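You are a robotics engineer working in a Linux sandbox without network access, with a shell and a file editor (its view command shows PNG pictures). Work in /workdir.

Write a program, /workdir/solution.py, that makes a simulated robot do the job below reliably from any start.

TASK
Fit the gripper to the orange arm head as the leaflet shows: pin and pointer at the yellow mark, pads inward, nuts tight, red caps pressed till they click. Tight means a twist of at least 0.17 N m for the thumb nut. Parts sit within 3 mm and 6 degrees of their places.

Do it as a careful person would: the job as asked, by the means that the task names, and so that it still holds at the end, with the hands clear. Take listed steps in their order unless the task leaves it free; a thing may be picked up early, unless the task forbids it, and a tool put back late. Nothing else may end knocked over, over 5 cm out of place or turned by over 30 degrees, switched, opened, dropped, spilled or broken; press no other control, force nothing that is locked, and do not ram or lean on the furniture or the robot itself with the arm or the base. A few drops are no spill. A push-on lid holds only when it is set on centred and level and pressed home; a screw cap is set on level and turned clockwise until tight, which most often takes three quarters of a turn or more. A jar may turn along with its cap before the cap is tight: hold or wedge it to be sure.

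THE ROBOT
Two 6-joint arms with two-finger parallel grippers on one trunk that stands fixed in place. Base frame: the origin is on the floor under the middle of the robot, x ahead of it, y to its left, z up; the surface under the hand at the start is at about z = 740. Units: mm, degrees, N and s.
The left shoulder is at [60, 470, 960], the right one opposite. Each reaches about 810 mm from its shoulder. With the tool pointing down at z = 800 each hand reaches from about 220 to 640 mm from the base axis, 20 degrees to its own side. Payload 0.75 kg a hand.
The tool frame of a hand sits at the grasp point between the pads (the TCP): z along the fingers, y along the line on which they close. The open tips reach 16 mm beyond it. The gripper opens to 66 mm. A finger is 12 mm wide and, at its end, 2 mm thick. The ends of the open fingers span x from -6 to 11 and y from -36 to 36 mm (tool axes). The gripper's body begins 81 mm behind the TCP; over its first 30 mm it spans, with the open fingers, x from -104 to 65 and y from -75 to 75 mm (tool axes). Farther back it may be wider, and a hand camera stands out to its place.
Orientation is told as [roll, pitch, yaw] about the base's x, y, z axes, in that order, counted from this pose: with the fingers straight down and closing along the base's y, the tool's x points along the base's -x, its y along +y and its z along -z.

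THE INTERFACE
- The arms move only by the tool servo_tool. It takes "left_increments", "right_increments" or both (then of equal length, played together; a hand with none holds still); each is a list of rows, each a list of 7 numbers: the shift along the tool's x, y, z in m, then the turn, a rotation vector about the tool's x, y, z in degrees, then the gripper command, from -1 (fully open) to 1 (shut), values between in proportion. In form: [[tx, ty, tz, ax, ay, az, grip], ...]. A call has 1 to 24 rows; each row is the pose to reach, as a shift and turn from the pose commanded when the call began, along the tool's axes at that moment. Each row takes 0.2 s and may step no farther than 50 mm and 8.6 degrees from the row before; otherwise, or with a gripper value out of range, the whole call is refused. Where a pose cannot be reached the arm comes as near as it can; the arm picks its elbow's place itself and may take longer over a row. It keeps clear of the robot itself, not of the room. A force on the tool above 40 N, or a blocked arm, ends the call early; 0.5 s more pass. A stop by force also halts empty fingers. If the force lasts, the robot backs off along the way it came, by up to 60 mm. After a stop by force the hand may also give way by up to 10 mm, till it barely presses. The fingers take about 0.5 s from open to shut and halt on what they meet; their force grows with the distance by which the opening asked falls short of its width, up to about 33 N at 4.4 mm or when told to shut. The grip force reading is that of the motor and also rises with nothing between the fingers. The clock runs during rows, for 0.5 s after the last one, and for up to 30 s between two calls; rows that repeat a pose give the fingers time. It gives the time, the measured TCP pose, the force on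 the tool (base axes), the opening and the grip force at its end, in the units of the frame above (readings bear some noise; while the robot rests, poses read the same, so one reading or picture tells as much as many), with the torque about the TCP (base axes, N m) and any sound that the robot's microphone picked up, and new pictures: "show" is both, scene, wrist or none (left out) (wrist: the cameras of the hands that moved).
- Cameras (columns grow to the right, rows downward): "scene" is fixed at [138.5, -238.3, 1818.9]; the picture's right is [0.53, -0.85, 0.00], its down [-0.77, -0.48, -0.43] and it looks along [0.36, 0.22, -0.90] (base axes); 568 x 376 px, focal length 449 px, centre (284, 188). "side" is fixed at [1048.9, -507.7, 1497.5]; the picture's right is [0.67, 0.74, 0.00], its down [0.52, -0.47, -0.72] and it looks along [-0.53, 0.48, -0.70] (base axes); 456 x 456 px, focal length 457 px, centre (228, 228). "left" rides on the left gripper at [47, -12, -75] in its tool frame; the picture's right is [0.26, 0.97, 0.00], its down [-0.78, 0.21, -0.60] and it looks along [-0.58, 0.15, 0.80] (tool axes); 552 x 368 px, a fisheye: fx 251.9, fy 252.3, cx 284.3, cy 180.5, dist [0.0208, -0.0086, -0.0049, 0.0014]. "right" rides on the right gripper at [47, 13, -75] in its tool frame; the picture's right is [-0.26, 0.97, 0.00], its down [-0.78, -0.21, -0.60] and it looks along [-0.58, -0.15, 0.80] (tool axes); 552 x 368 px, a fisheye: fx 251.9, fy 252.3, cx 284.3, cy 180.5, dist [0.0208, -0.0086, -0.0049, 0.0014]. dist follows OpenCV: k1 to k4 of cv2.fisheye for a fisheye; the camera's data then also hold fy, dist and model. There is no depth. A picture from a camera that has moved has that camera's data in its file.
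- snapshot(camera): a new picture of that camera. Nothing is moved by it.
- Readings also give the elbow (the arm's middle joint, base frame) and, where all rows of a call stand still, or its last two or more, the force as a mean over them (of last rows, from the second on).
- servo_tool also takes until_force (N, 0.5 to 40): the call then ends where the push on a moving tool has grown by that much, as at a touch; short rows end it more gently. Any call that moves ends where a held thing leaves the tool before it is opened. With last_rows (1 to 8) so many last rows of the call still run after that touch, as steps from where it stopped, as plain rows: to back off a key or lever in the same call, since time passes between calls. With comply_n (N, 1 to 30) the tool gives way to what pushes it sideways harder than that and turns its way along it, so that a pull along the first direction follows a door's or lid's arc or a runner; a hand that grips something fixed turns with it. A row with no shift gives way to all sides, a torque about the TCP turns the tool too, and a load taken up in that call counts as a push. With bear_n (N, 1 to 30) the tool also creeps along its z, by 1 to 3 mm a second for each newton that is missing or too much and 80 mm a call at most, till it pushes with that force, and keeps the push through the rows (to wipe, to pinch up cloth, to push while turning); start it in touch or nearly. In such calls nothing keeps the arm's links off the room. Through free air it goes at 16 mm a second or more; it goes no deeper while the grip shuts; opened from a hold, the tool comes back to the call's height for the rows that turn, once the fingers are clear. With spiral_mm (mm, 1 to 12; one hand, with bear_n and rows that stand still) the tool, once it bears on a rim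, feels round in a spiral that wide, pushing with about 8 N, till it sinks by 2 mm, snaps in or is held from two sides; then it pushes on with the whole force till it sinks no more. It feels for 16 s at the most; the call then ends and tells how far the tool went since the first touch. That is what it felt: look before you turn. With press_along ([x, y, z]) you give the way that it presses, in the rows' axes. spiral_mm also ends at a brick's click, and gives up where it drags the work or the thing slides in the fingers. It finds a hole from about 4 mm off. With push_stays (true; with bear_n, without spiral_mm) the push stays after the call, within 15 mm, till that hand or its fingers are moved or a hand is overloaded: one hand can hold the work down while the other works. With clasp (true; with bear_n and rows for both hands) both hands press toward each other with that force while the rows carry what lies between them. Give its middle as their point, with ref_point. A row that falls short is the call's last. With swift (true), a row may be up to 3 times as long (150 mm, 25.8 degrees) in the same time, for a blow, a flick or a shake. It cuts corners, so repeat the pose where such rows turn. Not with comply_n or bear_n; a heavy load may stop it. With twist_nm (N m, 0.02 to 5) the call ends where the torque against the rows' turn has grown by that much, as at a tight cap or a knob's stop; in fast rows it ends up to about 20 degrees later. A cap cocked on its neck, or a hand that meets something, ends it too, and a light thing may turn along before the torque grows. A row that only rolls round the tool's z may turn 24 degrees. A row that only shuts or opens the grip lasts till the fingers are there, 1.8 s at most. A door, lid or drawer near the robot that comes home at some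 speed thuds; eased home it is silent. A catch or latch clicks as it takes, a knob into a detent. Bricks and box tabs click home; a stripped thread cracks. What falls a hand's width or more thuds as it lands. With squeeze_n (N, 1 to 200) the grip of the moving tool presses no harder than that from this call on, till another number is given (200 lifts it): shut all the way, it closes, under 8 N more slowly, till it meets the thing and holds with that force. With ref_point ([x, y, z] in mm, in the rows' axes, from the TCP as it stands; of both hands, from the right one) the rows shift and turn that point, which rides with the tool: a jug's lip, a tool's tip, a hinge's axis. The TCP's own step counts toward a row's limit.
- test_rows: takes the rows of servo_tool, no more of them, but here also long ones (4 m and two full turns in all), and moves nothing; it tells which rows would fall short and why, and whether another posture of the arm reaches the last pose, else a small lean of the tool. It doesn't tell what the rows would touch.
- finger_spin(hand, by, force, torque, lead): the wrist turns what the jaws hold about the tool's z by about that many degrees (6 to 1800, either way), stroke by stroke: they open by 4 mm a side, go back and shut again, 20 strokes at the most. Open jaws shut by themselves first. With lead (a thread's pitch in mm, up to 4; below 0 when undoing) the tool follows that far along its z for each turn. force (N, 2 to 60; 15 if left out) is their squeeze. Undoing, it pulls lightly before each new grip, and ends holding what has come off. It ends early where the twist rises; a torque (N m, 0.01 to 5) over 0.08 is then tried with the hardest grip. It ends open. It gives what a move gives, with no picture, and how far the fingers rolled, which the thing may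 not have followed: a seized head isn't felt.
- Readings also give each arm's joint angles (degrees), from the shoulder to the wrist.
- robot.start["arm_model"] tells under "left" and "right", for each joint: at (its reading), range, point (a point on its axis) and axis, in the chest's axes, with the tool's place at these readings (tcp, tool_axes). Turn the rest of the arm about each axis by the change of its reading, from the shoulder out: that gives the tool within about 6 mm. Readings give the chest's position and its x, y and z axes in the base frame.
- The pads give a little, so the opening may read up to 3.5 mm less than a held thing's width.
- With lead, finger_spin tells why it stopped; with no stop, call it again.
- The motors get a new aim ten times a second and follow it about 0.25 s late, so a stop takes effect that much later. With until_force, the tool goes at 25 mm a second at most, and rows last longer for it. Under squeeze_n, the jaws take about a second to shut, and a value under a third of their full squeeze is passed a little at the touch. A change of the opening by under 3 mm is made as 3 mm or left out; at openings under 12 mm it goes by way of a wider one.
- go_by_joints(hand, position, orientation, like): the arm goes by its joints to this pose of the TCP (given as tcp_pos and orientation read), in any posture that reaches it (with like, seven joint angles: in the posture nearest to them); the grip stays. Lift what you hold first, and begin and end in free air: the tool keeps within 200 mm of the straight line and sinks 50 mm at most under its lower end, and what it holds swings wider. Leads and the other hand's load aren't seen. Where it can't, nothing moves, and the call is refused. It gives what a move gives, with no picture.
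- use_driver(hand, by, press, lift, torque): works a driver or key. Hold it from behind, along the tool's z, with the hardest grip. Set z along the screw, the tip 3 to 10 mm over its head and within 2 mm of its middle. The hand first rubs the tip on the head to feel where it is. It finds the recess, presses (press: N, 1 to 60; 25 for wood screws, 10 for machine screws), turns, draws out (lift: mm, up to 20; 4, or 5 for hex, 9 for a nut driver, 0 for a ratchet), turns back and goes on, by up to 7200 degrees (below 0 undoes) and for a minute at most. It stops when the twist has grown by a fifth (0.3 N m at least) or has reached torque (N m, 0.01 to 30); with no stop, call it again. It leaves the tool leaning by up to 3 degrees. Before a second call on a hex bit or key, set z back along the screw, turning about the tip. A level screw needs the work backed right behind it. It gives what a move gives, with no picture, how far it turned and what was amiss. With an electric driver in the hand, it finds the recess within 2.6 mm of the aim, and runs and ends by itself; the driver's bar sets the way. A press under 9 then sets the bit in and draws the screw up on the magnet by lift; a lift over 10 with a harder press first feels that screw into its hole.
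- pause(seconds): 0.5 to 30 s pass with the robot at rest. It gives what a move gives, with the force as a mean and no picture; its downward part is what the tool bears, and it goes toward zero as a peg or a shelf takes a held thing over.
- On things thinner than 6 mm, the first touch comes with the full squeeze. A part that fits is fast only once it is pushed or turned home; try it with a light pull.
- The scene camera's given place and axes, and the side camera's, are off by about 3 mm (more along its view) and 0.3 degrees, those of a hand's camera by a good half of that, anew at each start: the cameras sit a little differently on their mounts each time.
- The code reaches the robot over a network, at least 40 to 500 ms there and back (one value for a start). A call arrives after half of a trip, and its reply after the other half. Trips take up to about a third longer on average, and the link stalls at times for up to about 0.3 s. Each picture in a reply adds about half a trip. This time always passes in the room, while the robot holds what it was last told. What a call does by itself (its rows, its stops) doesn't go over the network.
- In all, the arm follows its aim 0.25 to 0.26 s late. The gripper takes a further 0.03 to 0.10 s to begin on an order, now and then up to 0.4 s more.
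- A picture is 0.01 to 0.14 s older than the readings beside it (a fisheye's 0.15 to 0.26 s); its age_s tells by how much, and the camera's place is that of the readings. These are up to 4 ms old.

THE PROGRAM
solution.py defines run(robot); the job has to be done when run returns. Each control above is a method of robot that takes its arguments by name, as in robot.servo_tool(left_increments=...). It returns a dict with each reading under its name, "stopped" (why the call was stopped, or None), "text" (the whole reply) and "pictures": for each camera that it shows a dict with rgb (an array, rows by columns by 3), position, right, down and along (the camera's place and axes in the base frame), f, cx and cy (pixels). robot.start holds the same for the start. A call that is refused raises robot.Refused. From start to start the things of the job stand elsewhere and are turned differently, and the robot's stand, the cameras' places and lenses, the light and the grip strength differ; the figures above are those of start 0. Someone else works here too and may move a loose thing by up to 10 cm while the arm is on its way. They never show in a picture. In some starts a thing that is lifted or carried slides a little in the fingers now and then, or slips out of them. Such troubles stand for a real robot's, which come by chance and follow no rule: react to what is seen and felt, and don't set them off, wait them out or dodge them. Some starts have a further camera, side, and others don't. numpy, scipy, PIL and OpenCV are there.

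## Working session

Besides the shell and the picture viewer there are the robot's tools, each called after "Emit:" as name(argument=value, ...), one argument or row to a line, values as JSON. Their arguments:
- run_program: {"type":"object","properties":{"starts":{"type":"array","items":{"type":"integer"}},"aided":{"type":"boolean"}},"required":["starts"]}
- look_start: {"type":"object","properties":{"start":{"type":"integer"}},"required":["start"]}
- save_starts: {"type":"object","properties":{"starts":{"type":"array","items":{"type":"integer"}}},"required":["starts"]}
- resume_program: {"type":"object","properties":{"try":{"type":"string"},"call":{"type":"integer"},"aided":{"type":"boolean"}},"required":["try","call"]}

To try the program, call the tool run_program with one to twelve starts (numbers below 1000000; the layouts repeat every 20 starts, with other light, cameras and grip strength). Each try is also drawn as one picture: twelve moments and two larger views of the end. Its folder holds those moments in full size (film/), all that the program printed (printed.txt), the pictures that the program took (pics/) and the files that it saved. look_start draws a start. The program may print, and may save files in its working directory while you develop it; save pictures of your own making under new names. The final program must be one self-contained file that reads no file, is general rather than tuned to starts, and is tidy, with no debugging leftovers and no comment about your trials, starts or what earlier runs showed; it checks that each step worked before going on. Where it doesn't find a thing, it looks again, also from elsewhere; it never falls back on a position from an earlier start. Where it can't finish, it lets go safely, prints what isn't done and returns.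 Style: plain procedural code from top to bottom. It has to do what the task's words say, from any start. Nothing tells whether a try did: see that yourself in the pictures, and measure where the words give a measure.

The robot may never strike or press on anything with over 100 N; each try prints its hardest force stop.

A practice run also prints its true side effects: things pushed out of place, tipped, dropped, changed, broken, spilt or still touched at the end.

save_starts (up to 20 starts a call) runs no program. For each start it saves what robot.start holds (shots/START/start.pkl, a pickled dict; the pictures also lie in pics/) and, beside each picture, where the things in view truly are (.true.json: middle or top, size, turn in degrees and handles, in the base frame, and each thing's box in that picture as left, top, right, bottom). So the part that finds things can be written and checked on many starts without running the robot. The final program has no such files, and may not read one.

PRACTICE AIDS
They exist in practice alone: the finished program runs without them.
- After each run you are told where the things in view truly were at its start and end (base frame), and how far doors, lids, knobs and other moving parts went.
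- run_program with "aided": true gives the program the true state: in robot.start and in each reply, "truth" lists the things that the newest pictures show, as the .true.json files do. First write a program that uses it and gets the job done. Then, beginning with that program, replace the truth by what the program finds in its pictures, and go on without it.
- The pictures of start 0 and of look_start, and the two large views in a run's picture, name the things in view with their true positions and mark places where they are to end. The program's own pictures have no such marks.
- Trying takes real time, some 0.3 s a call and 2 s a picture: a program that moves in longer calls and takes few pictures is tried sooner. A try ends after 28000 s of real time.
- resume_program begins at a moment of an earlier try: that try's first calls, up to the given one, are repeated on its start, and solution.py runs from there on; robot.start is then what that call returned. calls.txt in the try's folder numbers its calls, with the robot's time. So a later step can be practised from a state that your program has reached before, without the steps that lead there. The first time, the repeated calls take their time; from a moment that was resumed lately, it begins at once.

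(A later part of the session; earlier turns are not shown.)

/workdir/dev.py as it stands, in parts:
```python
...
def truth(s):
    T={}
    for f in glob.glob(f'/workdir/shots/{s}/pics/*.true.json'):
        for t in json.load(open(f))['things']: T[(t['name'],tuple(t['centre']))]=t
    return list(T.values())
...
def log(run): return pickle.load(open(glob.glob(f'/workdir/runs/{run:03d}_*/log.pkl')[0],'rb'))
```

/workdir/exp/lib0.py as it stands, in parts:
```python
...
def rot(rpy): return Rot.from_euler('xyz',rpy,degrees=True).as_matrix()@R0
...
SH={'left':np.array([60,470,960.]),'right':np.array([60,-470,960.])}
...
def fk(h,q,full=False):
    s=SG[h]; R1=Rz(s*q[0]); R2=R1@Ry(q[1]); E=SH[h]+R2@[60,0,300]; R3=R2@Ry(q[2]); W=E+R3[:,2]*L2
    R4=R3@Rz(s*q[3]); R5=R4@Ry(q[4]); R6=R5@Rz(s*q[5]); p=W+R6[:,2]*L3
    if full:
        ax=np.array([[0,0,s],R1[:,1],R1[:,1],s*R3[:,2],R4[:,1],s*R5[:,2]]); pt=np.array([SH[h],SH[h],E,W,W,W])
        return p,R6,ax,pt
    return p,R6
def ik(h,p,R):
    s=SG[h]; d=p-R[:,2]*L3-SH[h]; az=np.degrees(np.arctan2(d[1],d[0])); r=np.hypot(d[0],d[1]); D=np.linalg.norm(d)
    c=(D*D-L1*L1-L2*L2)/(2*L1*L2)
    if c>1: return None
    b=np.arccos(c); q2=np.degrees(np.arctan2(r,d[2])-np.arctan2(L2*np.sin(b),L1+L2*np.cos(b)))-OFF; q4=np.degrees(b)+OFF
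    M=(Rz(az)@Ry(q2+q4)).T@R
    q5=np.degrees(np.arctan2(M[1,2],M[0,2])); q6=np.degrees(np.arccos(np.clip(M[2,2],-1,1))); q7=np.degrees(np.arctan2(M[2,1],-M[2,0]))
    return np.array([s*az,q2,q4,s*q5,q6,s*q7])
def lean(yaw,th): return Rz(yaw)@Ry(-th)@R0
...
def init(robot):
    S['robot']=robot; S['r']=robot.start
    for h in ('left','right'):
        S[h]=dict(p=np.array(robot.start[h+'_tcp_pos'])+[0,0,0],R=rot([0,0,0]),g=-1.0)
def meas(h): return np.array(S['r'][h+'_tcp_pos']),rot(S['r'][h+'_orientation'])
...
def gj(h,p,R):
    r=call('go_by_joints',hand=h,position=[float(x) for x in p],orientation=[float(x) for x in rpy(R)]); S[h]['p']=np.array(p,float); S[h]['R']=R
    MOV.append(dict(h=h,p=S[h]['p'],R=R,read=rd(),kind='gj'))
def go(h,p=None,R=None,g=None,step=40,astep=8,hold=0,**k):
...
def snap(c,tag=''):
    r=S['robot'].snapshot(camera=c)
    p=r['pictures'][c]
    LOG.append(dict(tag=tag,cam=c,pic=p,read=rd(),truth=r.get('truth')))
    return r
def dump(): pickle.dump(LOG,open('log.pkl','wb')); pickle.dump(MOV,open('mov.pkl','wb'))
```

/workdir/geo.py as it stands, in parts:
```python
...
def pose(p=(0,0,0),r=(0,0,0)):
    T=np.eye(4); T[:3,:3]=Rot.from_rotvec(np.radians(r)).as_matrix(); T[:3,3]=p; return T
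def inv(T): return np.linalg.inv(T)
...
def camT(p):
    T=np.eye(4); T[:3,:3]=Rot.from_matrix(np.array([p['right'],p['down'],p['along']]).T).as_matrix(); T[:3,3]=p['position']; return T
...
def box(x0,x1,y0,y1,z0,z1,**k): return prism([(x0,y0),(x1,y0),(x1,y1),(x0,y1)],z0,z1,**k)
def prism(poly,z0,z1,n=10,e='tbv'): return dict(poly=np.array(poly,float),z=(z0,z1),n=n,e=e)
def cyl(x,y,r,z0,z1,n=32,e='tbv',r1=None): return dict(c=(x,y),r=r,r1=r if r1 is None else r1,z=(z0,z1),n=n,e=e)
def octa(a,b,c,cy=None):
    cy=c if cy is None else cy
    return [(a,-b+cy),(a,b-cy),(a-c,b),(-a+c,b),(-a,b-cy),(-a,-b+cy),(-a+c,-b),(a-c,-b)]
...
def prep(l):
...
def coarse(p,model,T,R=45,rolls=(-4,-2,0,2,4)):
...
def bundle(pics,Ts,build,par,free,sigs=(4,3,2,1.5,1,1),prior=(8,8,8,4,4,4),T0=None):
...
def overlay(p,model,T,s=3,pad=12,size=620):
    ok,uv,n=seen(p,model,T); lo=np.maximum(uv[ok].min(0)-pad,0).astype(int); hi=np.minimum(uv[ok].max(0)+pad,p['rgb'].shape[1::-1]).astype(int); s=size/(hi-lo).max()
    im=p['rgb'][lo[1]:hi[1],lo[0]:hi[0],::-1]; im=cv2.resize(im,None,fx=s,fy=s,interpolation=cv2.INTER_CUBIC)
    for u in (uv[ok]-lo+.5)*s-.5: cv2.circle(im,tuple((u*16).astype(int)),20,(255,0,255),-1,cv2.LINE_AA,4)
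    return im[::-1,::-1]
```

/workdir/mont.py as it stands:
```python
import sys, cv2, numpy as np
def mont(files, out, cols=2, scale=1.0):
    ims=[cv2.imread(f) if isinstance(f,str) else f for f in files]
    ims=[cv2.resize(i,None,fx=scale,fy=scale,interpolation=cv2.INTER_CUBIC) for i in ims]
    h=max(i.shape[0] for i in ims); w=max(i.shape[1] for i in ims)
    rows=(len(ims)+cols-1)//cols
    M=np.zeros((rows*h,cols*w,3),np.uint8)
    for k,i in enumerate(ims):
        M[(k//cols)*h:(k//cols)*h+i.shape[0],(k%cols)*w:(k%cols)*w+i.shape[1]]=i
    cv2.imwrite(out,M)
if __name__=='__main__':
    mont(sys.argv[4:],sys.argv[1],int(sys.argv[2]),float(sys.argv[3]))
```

View /workdir/view/a.png

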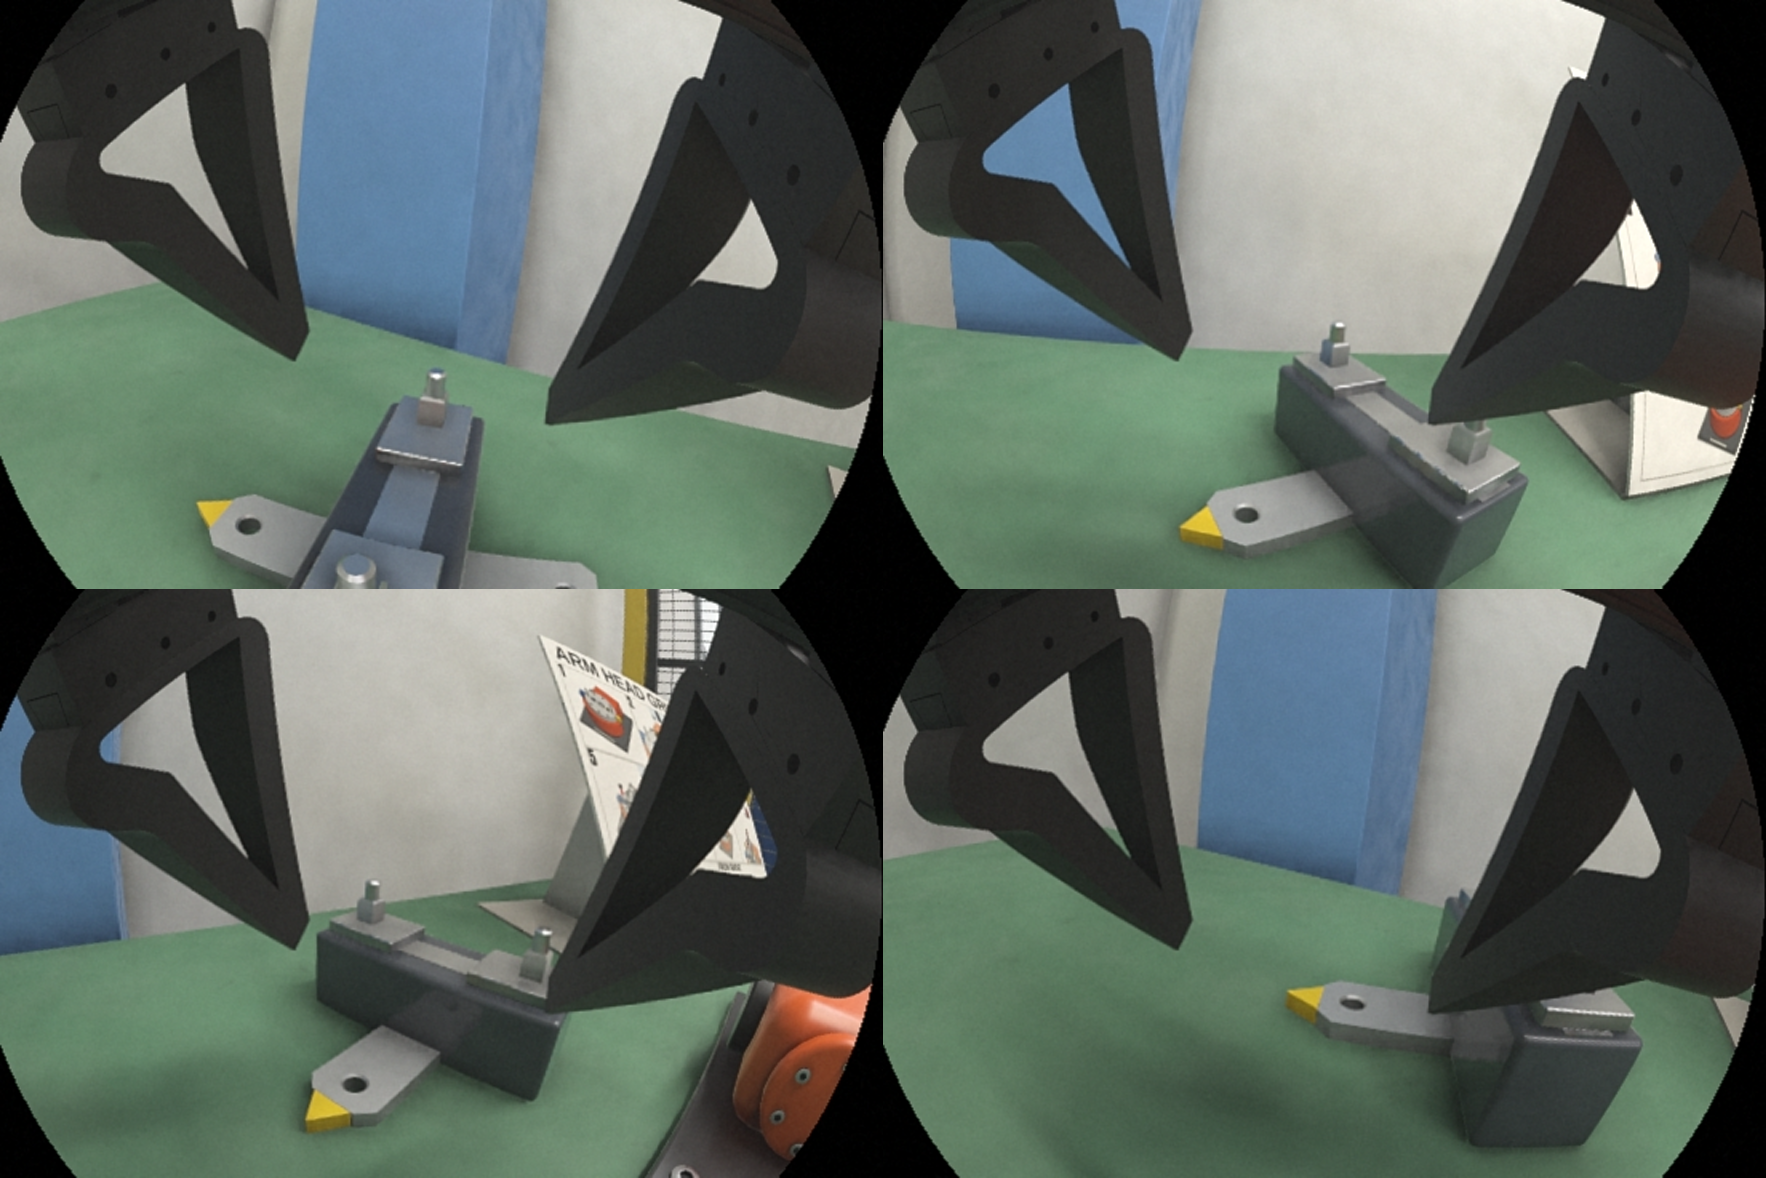

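View /workdir/view/b.png

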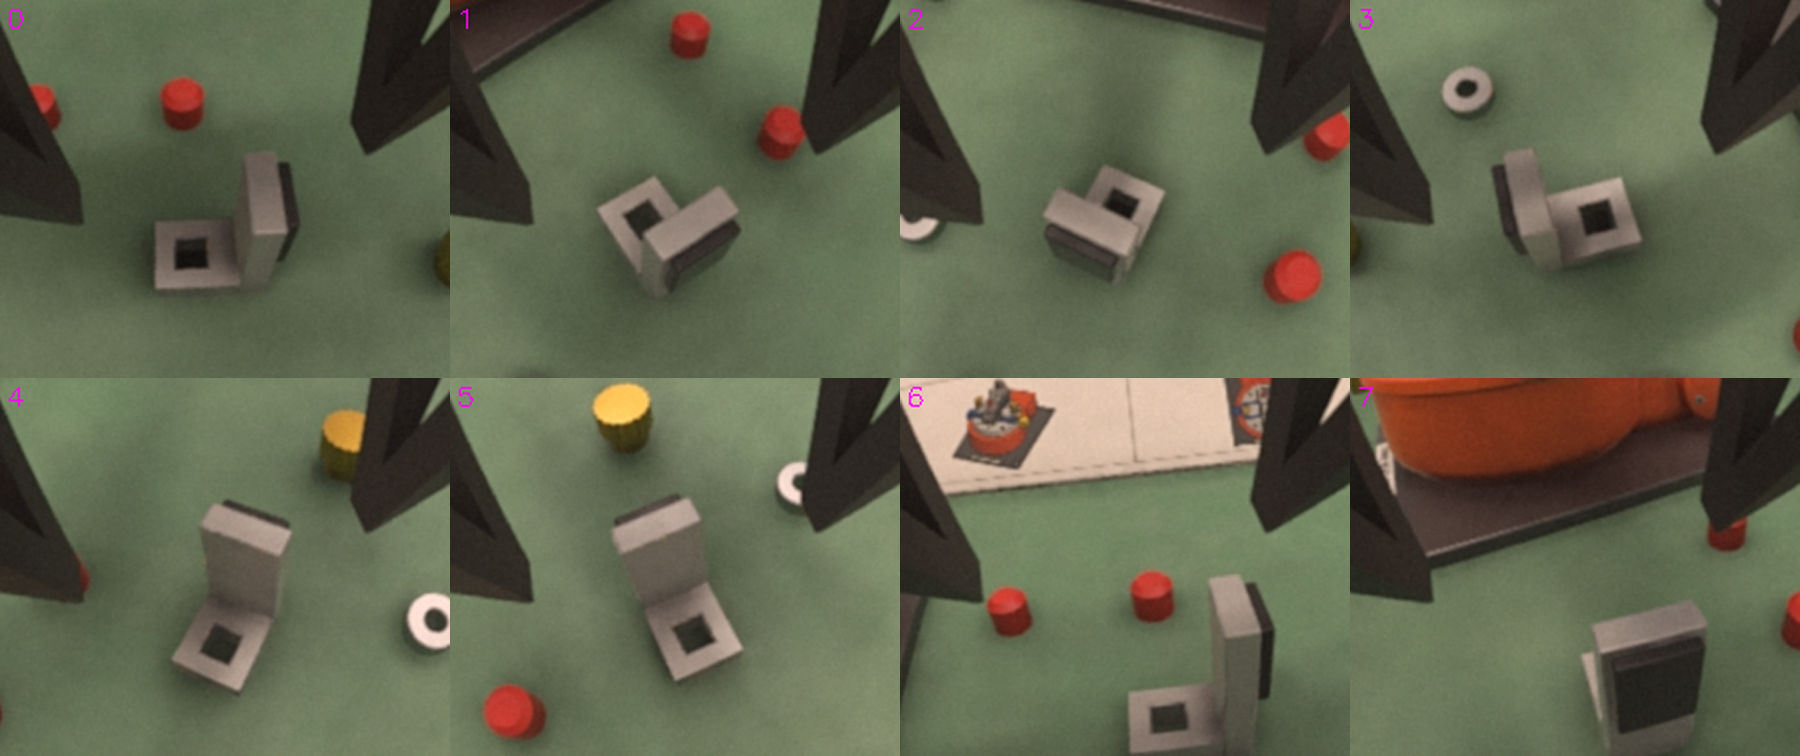

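```bash
cd /workdir; cat > g5.py <<'E'
from geo import *
from dev import log,mont
L=log(4)
def finger(a): return [box(-12,12,-a['u0'],a['f'],0,a['h'],n=8),box(-12,12,-a['u1'],-a['u0'],0,55),box(-a['pw'],a['pw'],-a['p1'],-a['u1'],a['pz0'],a['pz1'],n=6),box(-a['s'],a['s'],-a['s'],a['s'],a['h'],a['h'],e='t',n=6)]
par=dict(u0=15,f=12,h=10,u1=24,pw=11,p1=28,pz0=25,pz1=53,s=5.3)
ids=list(range(8)); pics=[prep(L[i]) for i in ids]
Ts=[coarse(p,finger(par),inv(camT(p))@pose((413,-146,740),(0,0,-11))@pose((0,8,0))) for p in pics]
Ts,par=bundle(pics,Ts,finger,par,[],sigs=(4,3))
for k in range(3): Ts,par=bundle(pics,Ts,finger,par,list(par))
print({k:round(float(v),2) for k,v in par.items()})
for p,T in zip(pics,Ts):
    W=camT(p)@T; print(W[:3,3],np.degrees(Rot.from_matrix(W[:3,:3]@pose(r=(0,0,11))[:3,:3]).as_rotvec()))
mont([overlay(p,finger(par),T,size=450) for p,T in zip(pics,Ts)],'view/a.png',4)
E
python g5.py
cat > g6.py <<'E'
from geo import *
from dev import log,mont
L=log(4)
def body(a):
    m=[box(-a['w'],a['w'],-62,62,a['z0'],a['h'],n=14),prism(octa(74,a['ew'],a['c']),0,a['eh']),prism([(74,-a['pw']),(86,0),(74,a['pw'])],0,a['eh'],n=5),box(-a['rw'],a['rw'],-a['rl'],a['rl'],a['h'],a['rh'])]
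    for s in (1,-1):
        y=sorted((s*a['c0'],s*a['c1']))
        m+=[cyl(s*60,0,a['r'],a['eh'],a['eh'],e='t',n=16),box(-a['cw'],a['cw'],*y,a['rh'],a['ch'],n=8),box(-a['s'],a['s'],s*a['py']-a['s'],s*a['py']+a['s'],a['ch'],a['sh'],n=5),cyl(0,s*a['py'],a['pr'],a['sh'],68,n=12,e='v'),cyl(0,s*a['py'],a['pt'],68,69,n=12,e='t')]
    return m
par=dict(w=17,z0=0,h=40,ew=14,c=7,eh=8,pw=8,rw=7,rl=59,rh=43,c0=26,c1=60,r=4.6,cw=13,ch=48,s=4.6,py=46,sh=58,pr=3.5,pt=2.5)
ids=[42,43,44,46]; pics=[prep(L[i]) for i in ids]
Ts=[coarse(p,body(par),inv(camT(p))@pose((729,169,740),(0,0,108))@pose((-6,0,0))) for p in pics]
Ts,par=bundle(pics,Ts,body,par,[],sigs=(6,4,3))
for k in range(3): Ts,par=bundle(pics,Ts,body,par,list(par))
print({k:round(float(v),2) for k,v in par.items()})
for p,T in zip(pics,Ts):
    W=camT(p)@T; print(W[:3,3],np.degrees(Rot.from_matrix(W[:3,:3]@pose(r=(0,0,-108))[:3,:3]).as_rotvec()))
mont([overlay(p,body(par),T,size=900) for p,T in zip(pics,Ts)],'view/b.png',2)
E
python g6.py
```

```text
{'u0': 15.35, 'f': 12.06, 'h': 12.31, 'u1': 23.95, 'pw': 9.92, 'p1': 27.89, 'pz0': 27.11, 'pz1': 53.0, 's': 5.49}
[ 407.31 -136.81  740.72] [3.59 4.53 0.2 ]
[ 406.58 -137.58  740.02] [3.06 4.25 0.95]
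[ 406.99 -138.62  740.83] [2.83 3.93 0.76]
[ 407.53 -138.63  740.11] [ 3.43  3.82 -0.22]
[ 408.35 -137.19  740.31] [4.14 4.2  0.44]
[ 408.9  -137.87  739.9 ] [4.08 3.88 0.17]
[ 412.7  -153.77  735.43] [-0.33  3.23 -1.15]
[ 423.73 -139.42  747.2 ] [ 3.2  -2.68 -4.33]
{'w': 20.32, 'z0': 2.88, 'h': 42.66, 'ew': 16.1, 'c': 6.35, 'eh': 8.08, 'pw': 9.61, 'rw': 6.76, 'rl': 61.92, 'rh': 46.59, 'c0': 23.37, 'c1': 60.67, 'r': 3.37, 'cw': 12.6, 'ch': 48.61, 's': 4.85, 'py': 45.43, 'sh': 59.47, 'pr': 3.61, 'pt': 2.71}
[711.22 180.02 733.82] [ 0.72  5.85 -0.19]
[736.47 168.75 741.37] [-2.85  0.99  2.32]
[741.17 167.95 748.17] [-2.5  -0.19  2.2 ]
[730.97 169.43 733.89] [-3.65  0.82  1.14]
```

View /workdir/view/a.png

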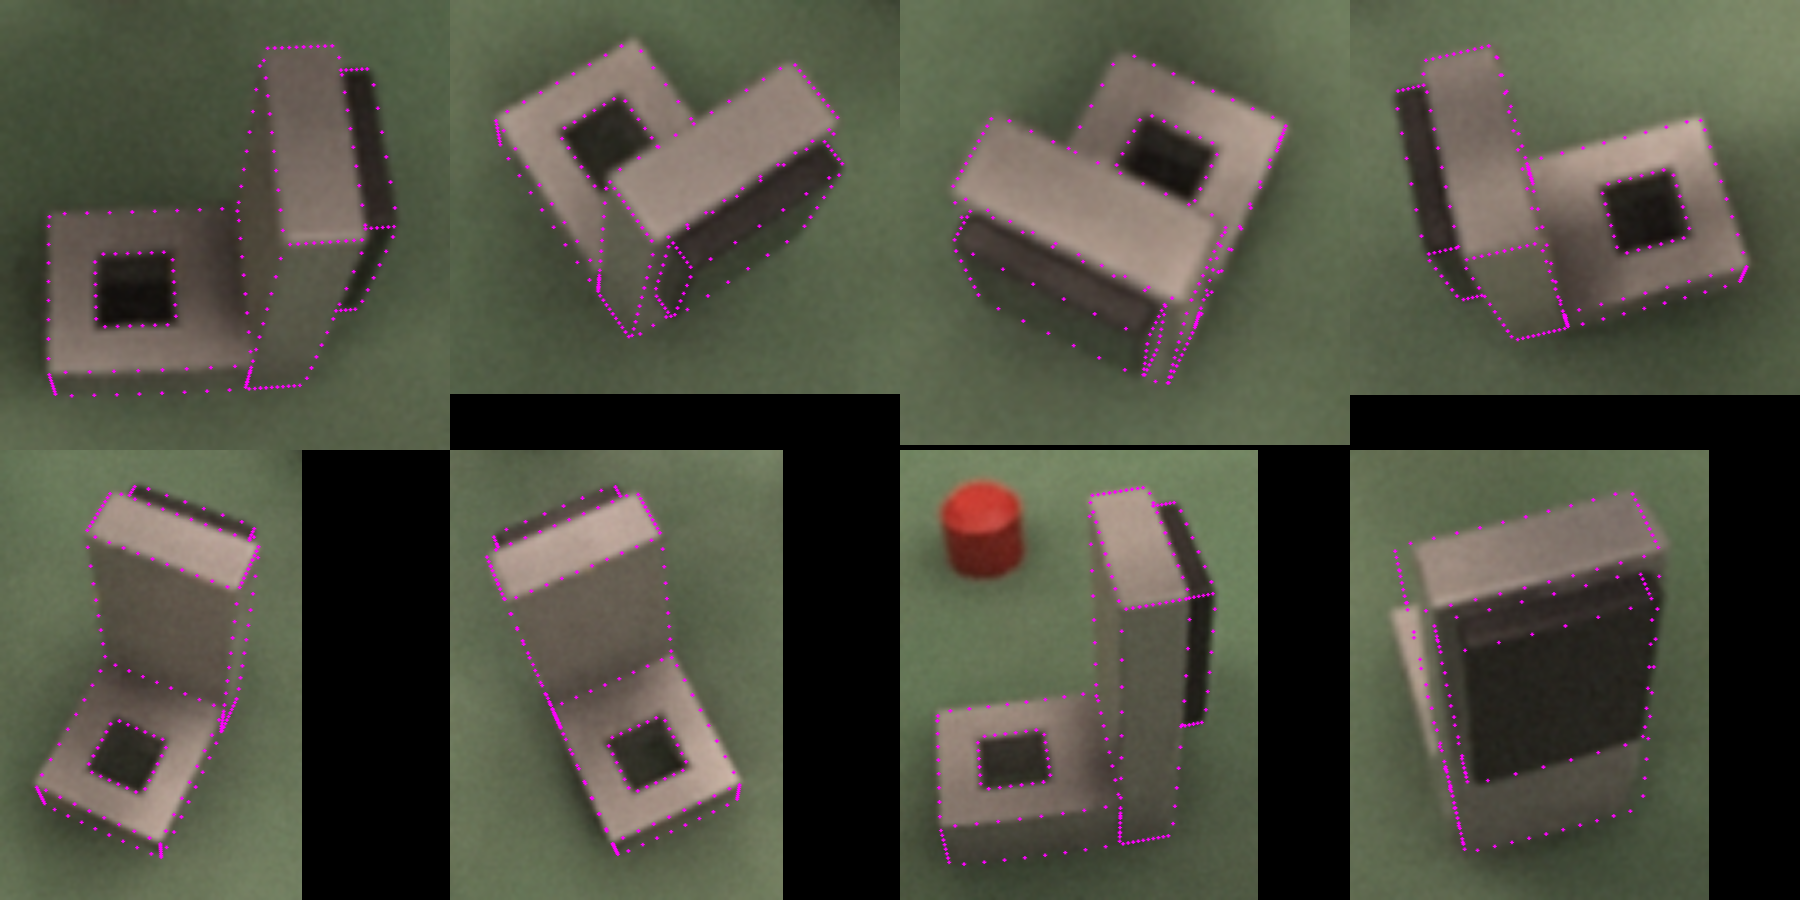

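View /workdir/view/b.png

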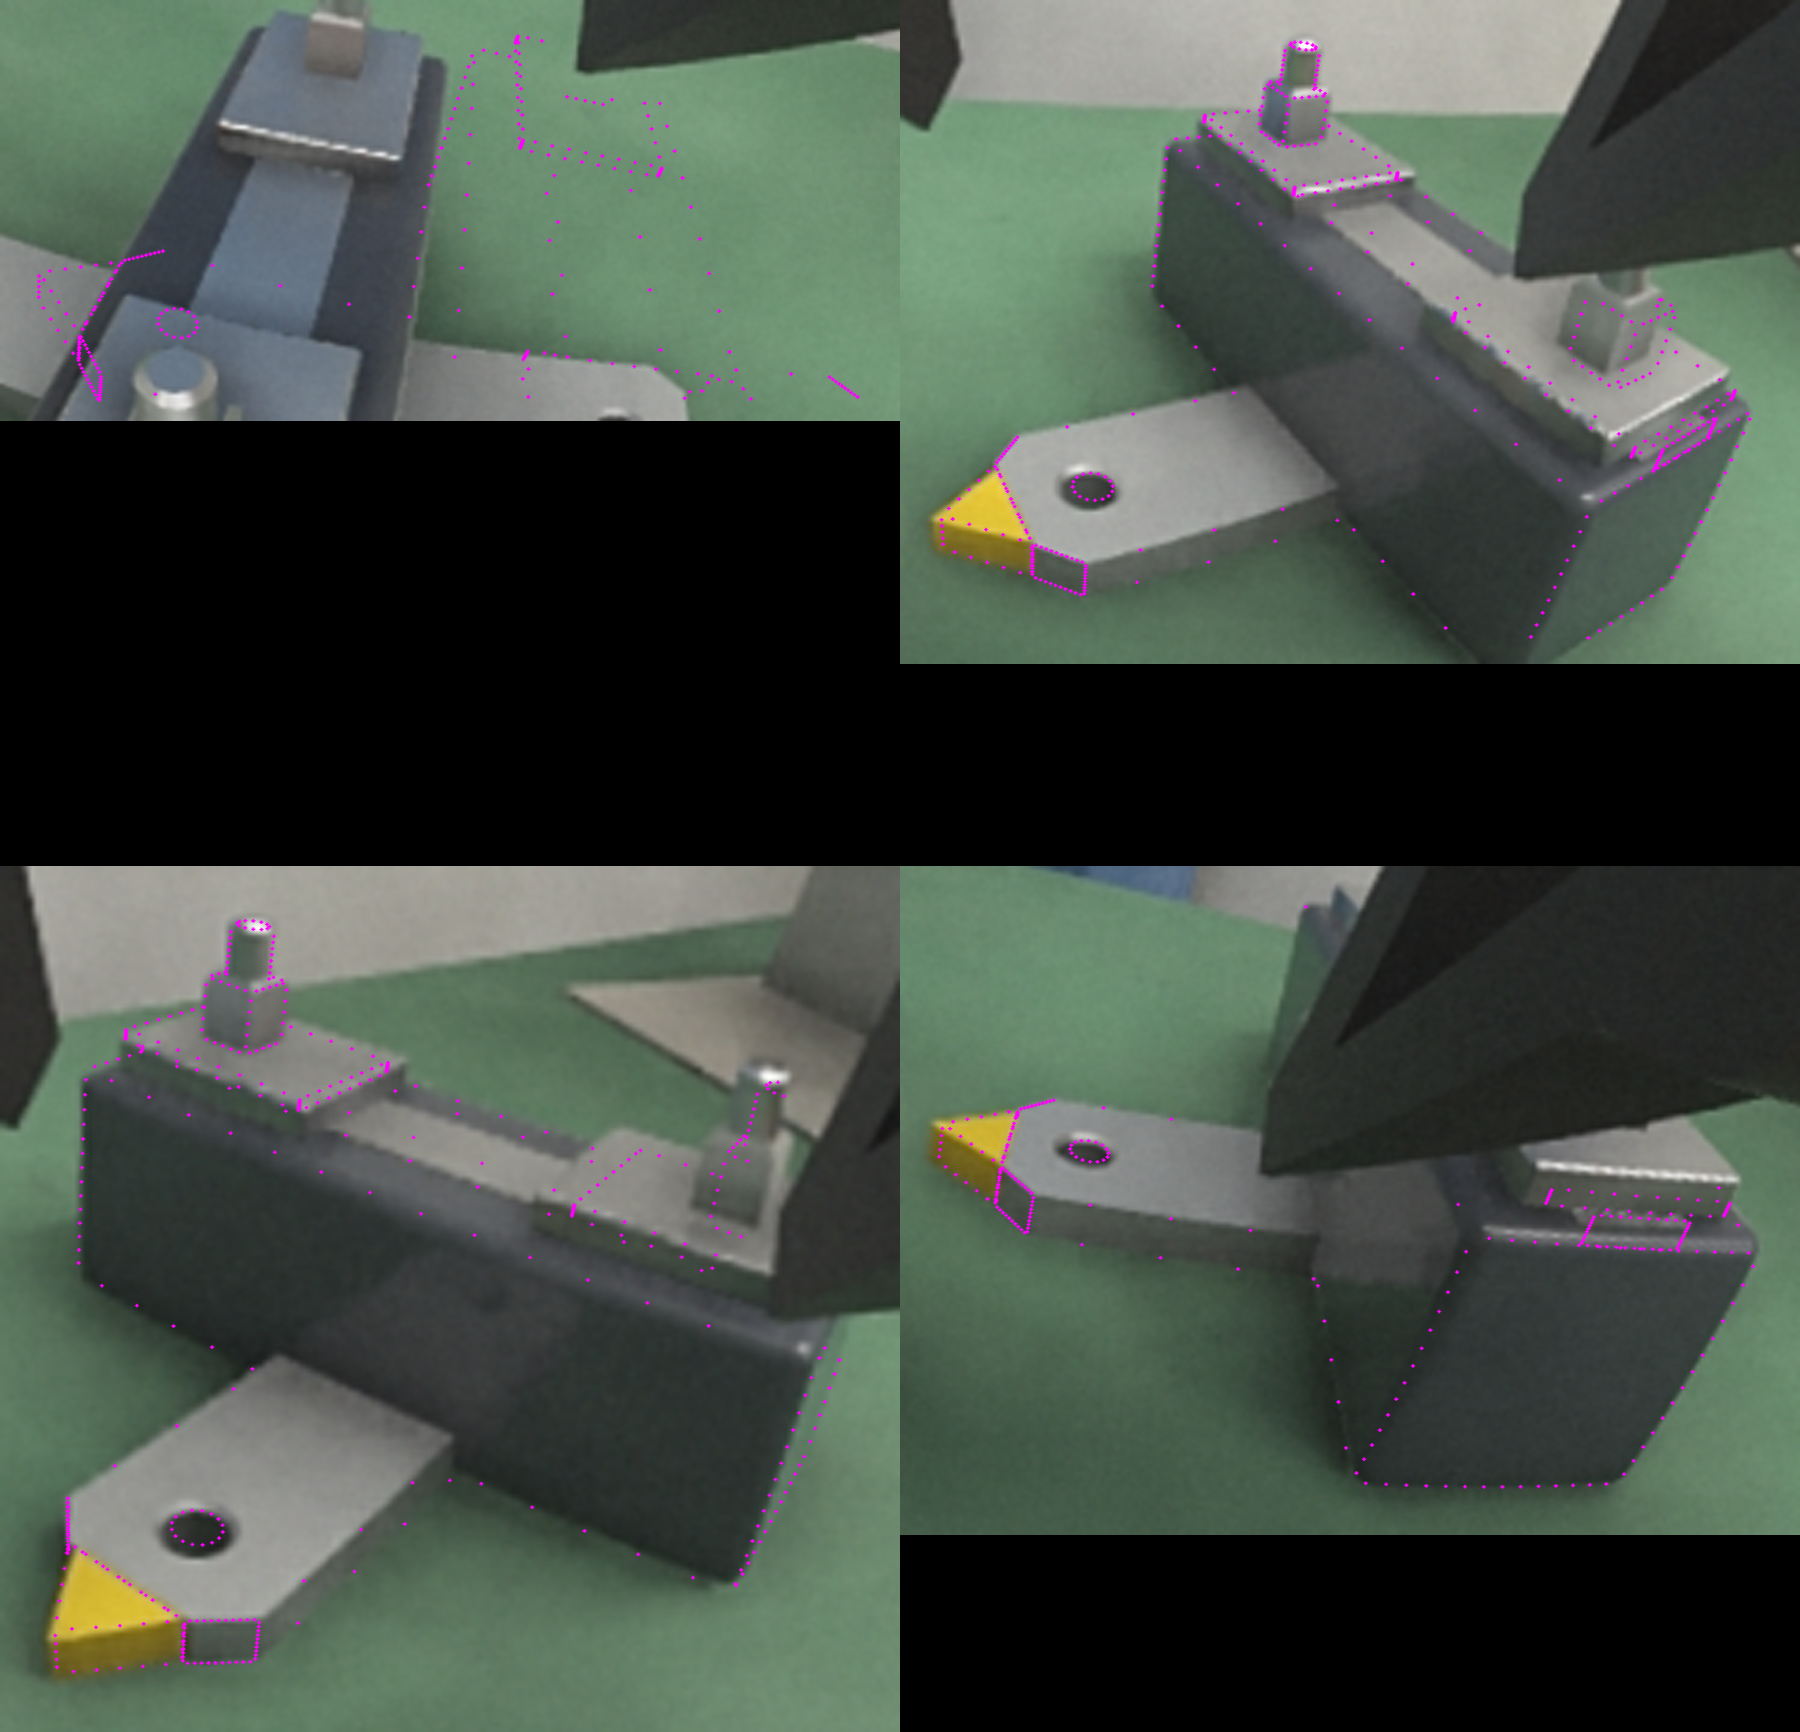

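```bash
cd /workdir; sed -i 's/^par=dict.*/par=dict(w=20,z0=0.5,h=44,ew=16,c=6.3,eh=8,pw=9.6,rw=8,rl=58,rh=46,c0=22,c1=58,r=4.8,cw=15,ch=50.5,s=5,py=45,sh=61,pr=3.6,pt=2.6)/; s/^ids=\[42,43,44,46\]/ids=[43,44,46,42]/; s/,68,n=12/,68,n=12/' g6.py
python - <<'E'
s=open('/workdir/g6.py').read()
s=s.replace("Ts,par=bundle(pics,Ts,body,par,[],sigs=(6,4,3))","""def pnp(p,X,uv,T):
    f=lambda x:(pix(p,ap(T@pose(x[:3],x[3:]),np.array(X,float)))-uv).ravel()
    x=least_squares(f,np.zeros(6)).x; return T@pose(x[:3],x[3:])
fl=lambda q:np.array([551,367])-np.array(q)/1.6
Ts[3]=pnp(pics[3],[(86,0,8),(60,0,8),(0,-45,69),(0,45,69),(-68,-16,8)],fl([(197,501),(248,525),(436,371),(355,568),(583,563)]),Ts[3])
Ts,par=bundle(pics,Ts,body,par,[],sigs=(4,3,2))""").replace("range(3): Ts,par=bundle(pics,Ts,body,par,list(par))","range(4): Ts,par=bundle(pics,Ts,body,par,list(par),sigs=(2.5,2,1.5,1))").replace("size=900","size=800")
open('/workdir/g6.py','w').write(s)
E
python g6.py
cat > g7.py <<'E'
exec(open('exp/lib0.py').read())
np.set_printoptions(precision=2,suppress=True,linewidth=200)
for run in ('004','005'):
  MV=pickle.load(open(f'runs/{run}_start5/mov.pkl','rb'))
  for h in SH:
    E=[];T=[]
    for m in MV:
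        if m['h']!=h or m['read'].get('stopped'): continue
        r=m['read']; q=ik(h,np.array(r[h+'_tcp_pos']),rot(r[h+'_orientation'])); qc=ik(h,m['p'],m['R'])
        if q is None or qc is None or abs(qc-q).max()>3: continue
        p,R,ax,pt=fk(h,q,True); tau=(np.cross((p-pt)/1000,r[h+'_ft_force'])*ax).sum(1)+ax@r[h+'_torque']
        E.append(qc-q);T.append(tau)
    if len(E)<10: continue
    E=np.array(E);T=np.array(T)
    for j in range(6):
        c=np.polyfit(np.radians(E[:,j]),T[:,j],1); print(run,h,j,len(E),'kp %.1f b %.2f res %.3f'%(c[0],c[1],np.std(T[:,j]-np.polyval(c,np.radians(E[:,j])))),'e range',np.percentile(E[:,j],[5,50,95]))
E
python g7.py
```

```text
{'w': 19.83, 'z0': 0.87, 'h': 42.2, 'ew': 16.16, 'c': 6.39, 'eh': 7.78, 'pw': 9.27, 'rw': 8.13, 'rl': 59.87, 'rh': 42.22, 'c0': 19.26, 'c1': 57.97, 'r': 4.98, 'cw': 14.96, 'ch': 47.55, 's': 4.91, 'py': 43.31, 'sh': 58.46, 'pr': 3.56, 'pt': 2.46}
[736.4  168.8  743.62] [-4.07  0.24  2.47]
[740.74 168.07 750.74] [-4.38  0.32  2.32]
[730.99 169.57 734.91] [-3.87  1.54  2.32]
[694.03 218.68 733.1 ] [-4.36  1.66 -0.59]
004 left 0 138 kp -29.8 b 0.03 res 0.325 e range [-0.37  0.06  0.39]
004 left 1 138 kp -16.8 b 0.13 res 0.777 e range [-1.96 -0.44  0.7 ]
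004 left 2 138 kp -94.5 b -1.03 res 0.837 e range [-1.41 -0.8   0.18]
004 left 3 138 kp 2.4 b -0.00 res 0.126 e range [-0.9   0.12  0.58]
004 left 4 138 kp 7.3 b -0.06 res 0.794 e range [-0.28  0.76  1.43]
004 left 5 138 kp -3.1 b -0.01 res 0.043 e range [-0.93 -0.28  0.55]
004 right 0 72 kp -25.8 b -0.04 res 0.264 e range [-0.37  0.12  0.29]
004 right 1 72 kp -51.7 b -0.81 res 0.705 e range [-2.11 -1.26 -0.24]
004 right 2 72 kp -98.3 b -0.95 res 0.576 e range [-1.45 -0.57  0.32]
004 right 3 72 kp 5.0 b -0.01 res 0.116 e range [-0.63  0.02  0.47]
004 right 4 72 kp 42.4 b -0.09 res 0.649 e range [-0.51  0.04  0.48]
004 right 5 72 kp -5.2 b 0.00 res 0.033 e range [-0.63 -0.12  0.64]
005 left 0 129 kp -24.2 b -0.03 res 0.266 e range [-0.25  0.04  0.25]
005 left 1 129 kp -44.3 b -0.67 res 0.480 e range [-1.73 -1.03 -0.39]
005 left 2 129 kp -146.7 b -1.29 res 0.613 e range [-1.09 -0.52 -0.11]
005 left 3 129 kp -7.6 b -0.00 res 0.083 e range [-0.19  0.02  0.38]
005 left 4 129 kp -48.5 b 0.02 res 0.497 e range [-0.4  -0.09  0.23]
005 left 5 129 kp -3.2 b -0.00 res 0.030 e range [-0.52 -0.13  0.13]
```

View /workdir/view/b.png

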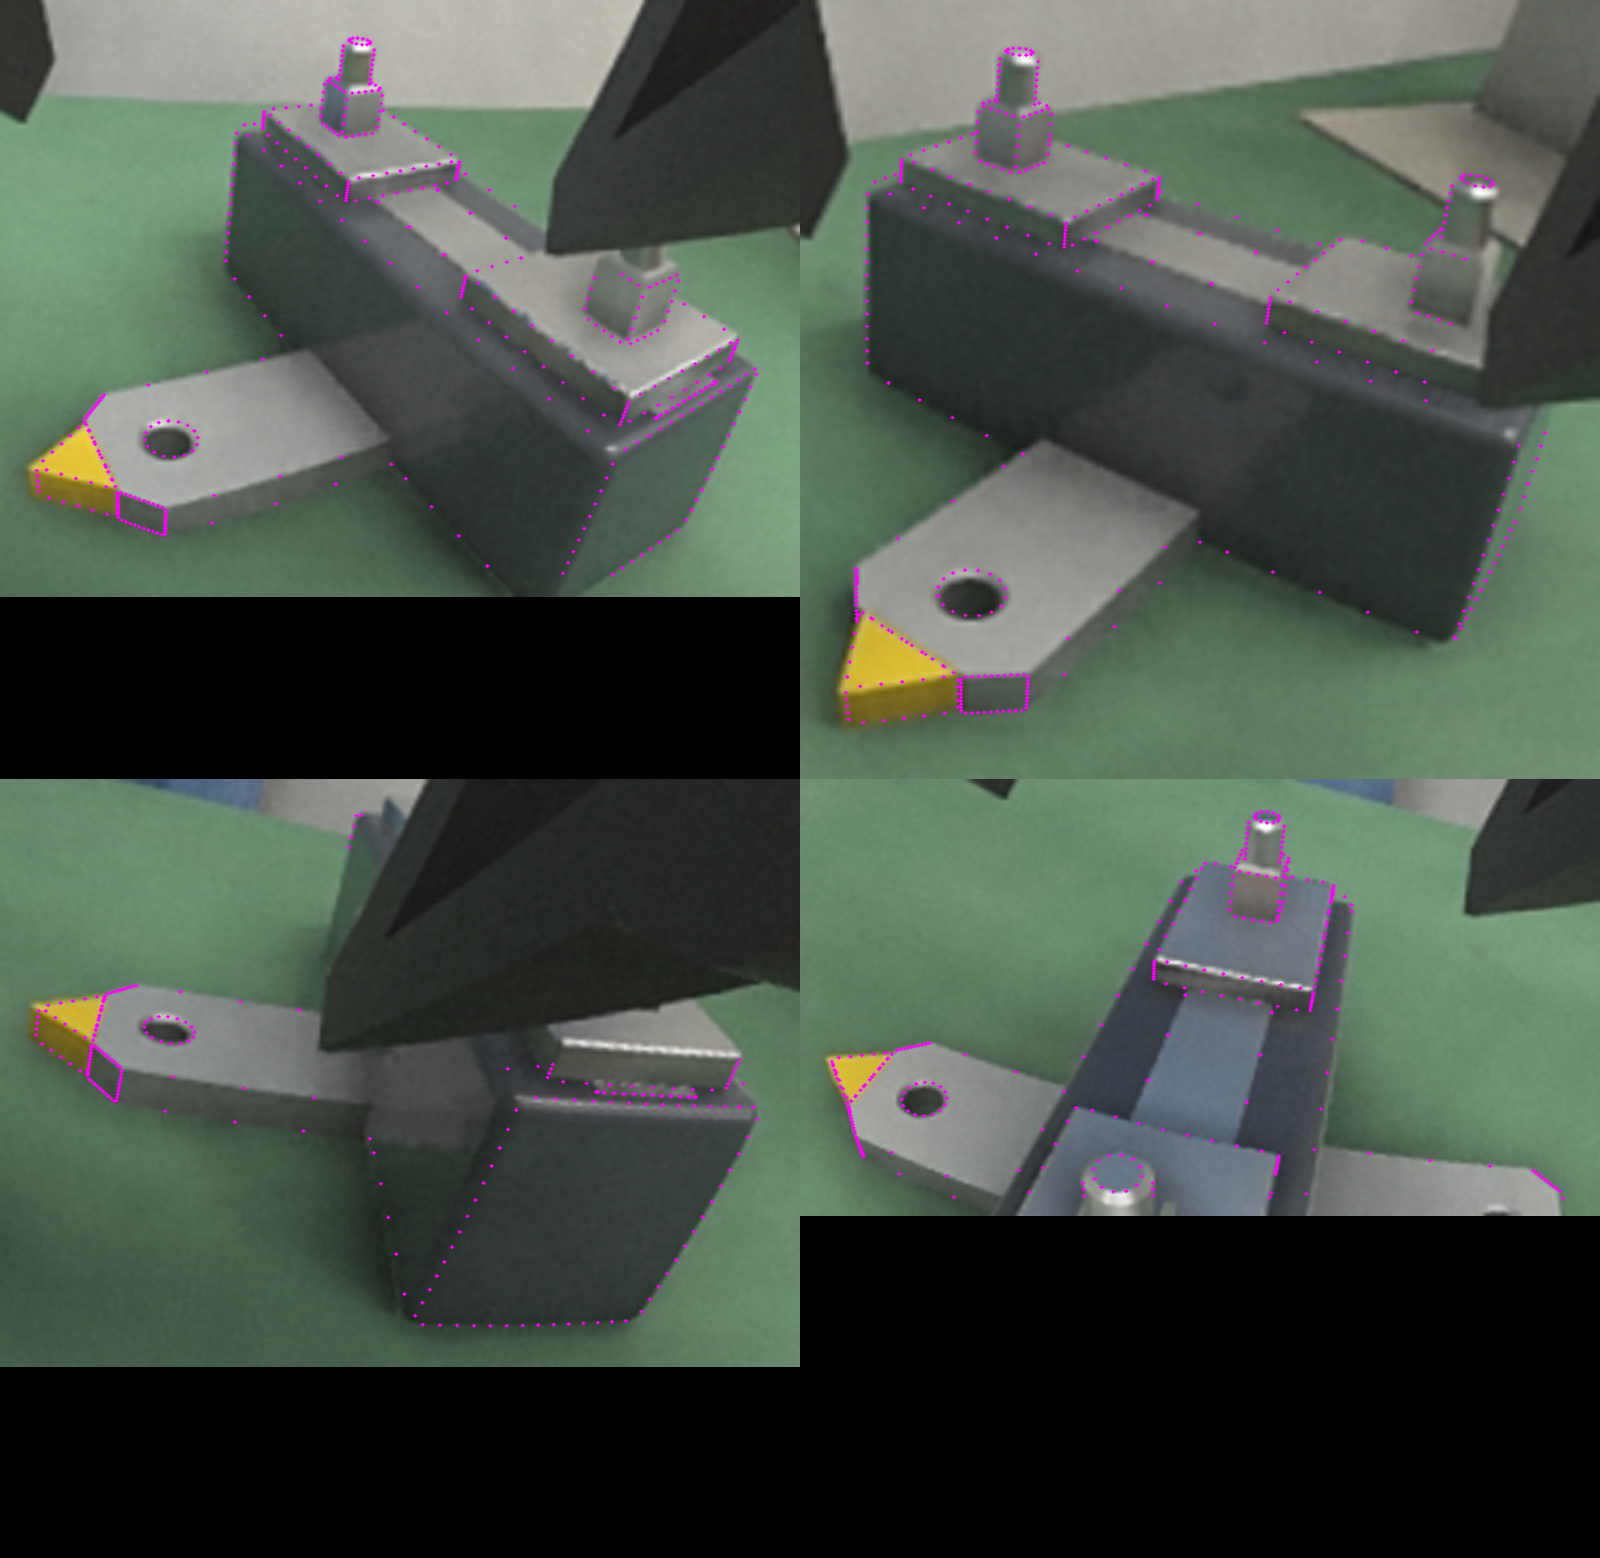

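```bash
cd /workdir; cat > g8.py <<'E'
from geo import *
from dev import log,mont
L=log(4)
J={'nut':([8,9,10,11],(383,-234),lambda a:[cyl(0,0,a['R'],a['h'],24),cyl(0,0,a['r'],0,a['h'],e='bv')],dict(R=12,h=9,r=8.5)),
'cap':([12,13,14],(482,-149),lambda a:[cyl(0,0,9,0,a['h']),cyl(0,0,9,a['h'],17,r1=a['r'],e='t')],dict(h=15,r=7)),
'washer':([15,16,17],(342,-161),lambda a:[cyl(0,0,11,0,a['h']),cyl(0,0,a['r'],a['h'],a['h'],e='t')],dict(h=9,r=4.8)),
'ring':([37,38],(315,367),lambda a:[cyl(0,0,14,1,a['h']),cyl(0,0,a['r'],25,25,e='t')],dict(h=24,r=9.5)),
'pin':([39,40],(257,107),lambda a:[cyl(0,0,6,0.5,a['h'])],dict(h=24.5))}
O=[]
for n,(ids,xy,b,par) in J.items():
    pics=[prep(L[i]) for i in ids]
    Ts=[coarse(p,b(par),inv(camT(p))@pose((*xy,740)),R=25,rolls=(0,)) for p in pics]
    Ts,par=bundle(pics,Ts,b,par,[],sigs=(3,2),prior=(8,8,8,2,2,.1))
    Ts,par=bundle(pics,Ts,b,par,list(par),sigs=(2,1.5,1,1),prior=(8,8,8,2,2,.1)); print(n,{k:round(float(v),2) for k,v in par.items()})
    for p,T in zip(pics,Ts):
        O.append(overlay(p,b(par),T,size=290))
mont(O,'view/a.png',5)
E
python g8.py
cat > exp/e4.py <<'E'
np.set_printoptions(precision=2,suppress=True,linewidth=200)
def state(h):
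    p,R=meas(h); return ik(h,p,R)
def run(robot):
    init(robot)
    gj('right',[330,-200,1000],lean(20,0)); gj('left',[330,330,900],lean(0,0))
    for g in (-1,-.6,-.3,0,.3,.6,1):
        go('left',g=g,hold=4); go('right',g=g,hold=4); snap('left','g'); snap('right','g'); print(g,S['r']['left_grip_width'],S['r']['right_grip_width'],S['r']['left_grip_force'])
    go('left',g=-1,hold=3); go('right',g=-1,hold=3)
    gj('left',[330,110,960],lean(0,0))
    gj('right',[330,-70,1000],lean(90,55)); go('right',hold=3)
    for yaw in (0,-45,-90,45,90):
        go('left',R=lean(yaw,0),hold=3); snap('right','other'); snap('side','other')
    go('left',R=lean(-90,0),g=.3,hold=3); snap('right','other')
    gj('right',[330,-300,1000],lean(0,0))
    h='left'
    for p,yaw,th in (([340,250,800],0,0),([560,240,800],-25,30)):
        go(h,[S[h]['p'][0],S[h]['p'][1],950],g=1); go(h,[p[0],p[1],950],lean(yaw,th)); go(h,p); go(h,[p[0],p[1],775],step=5)
        q0=state(h)
        for i in range(14):
            r=go(h,S[h]['p']+[0,0,-4],step=2,hold=2); q=state(h)
            print('e',ik(h,S[h]['p'],S[h]['R'])-q,'cz %.0f'%S[h]['p'][2],'p',meas(h)[0],'F',r[h+'_ft_force'],r[h+'_torque'])
            if r['stopped'] or r[h+'_ft_force'][2]>25: break
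        go(h,[p[0],p[1],800],step=5)
    dump()
E
cat exp/lib0.py exp/e4.py > solution.py; python -c "
from dev import *
for t in truth(5): print(t['name'],t['centre'])
S={}
for s in range(20):
  for t in truth(s): S.setdefault(t['name'],set()).add(tuple(t['size']))
print(S)"
```

```text
nut {'R': 11.95, 'h': 8.2, 'r': 8.61}
cap {'h': 14.71, 'r': 7.46}
washer {'h': 9.27, 'r': 4.43}
ring {'h': 24.65, 'r': 8.97}
pin {'h': 24.81}
centring ring [315.0, 367.0, 752.0]
index pin [257.0, 107.0, 752.0]
adaptor plate [485.0, 360.0, 746.0]
gripper body [696.0, 226.0, 774.0]
thick washer [295.0, -47.0, 744.0]
gripper finger [413.0, -146.0, 767.0]
thick washer [342.0, -161.0, 744.0]
gripper finger [281.0, -107.0, 767.0]
thumb nut [292.0, 52.0, 752.0]
lock cap [493.0, -87.0, 748.0]
thumb nut [383.0, -234.0, 752.0]
lock cap [482.0, -149.0, 748.0]
leaflet [722.0, -199.0, 873.0]
{'centring ring': {(28.0, 28.0, 25.0)}, 'index pin': {(12.0, 12.0, 25.0)}, 'adaptor plate': {(148.0, 50.0, 12.0)}, 'gripper body': {(160.0, 124.0, 69.0)}, 'thick washer': {(22.0, 22.0, 9.0)}, 'gripper finger': {(24.0, 40.0, 55.0)}, 'thumb nut': {(24.0, 24.0, 24.0)}, 'lock cap': {(18.0, 18.0, 17.0)}, 'leaflet': {(420.0, 193.0, 265.0)}}
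```

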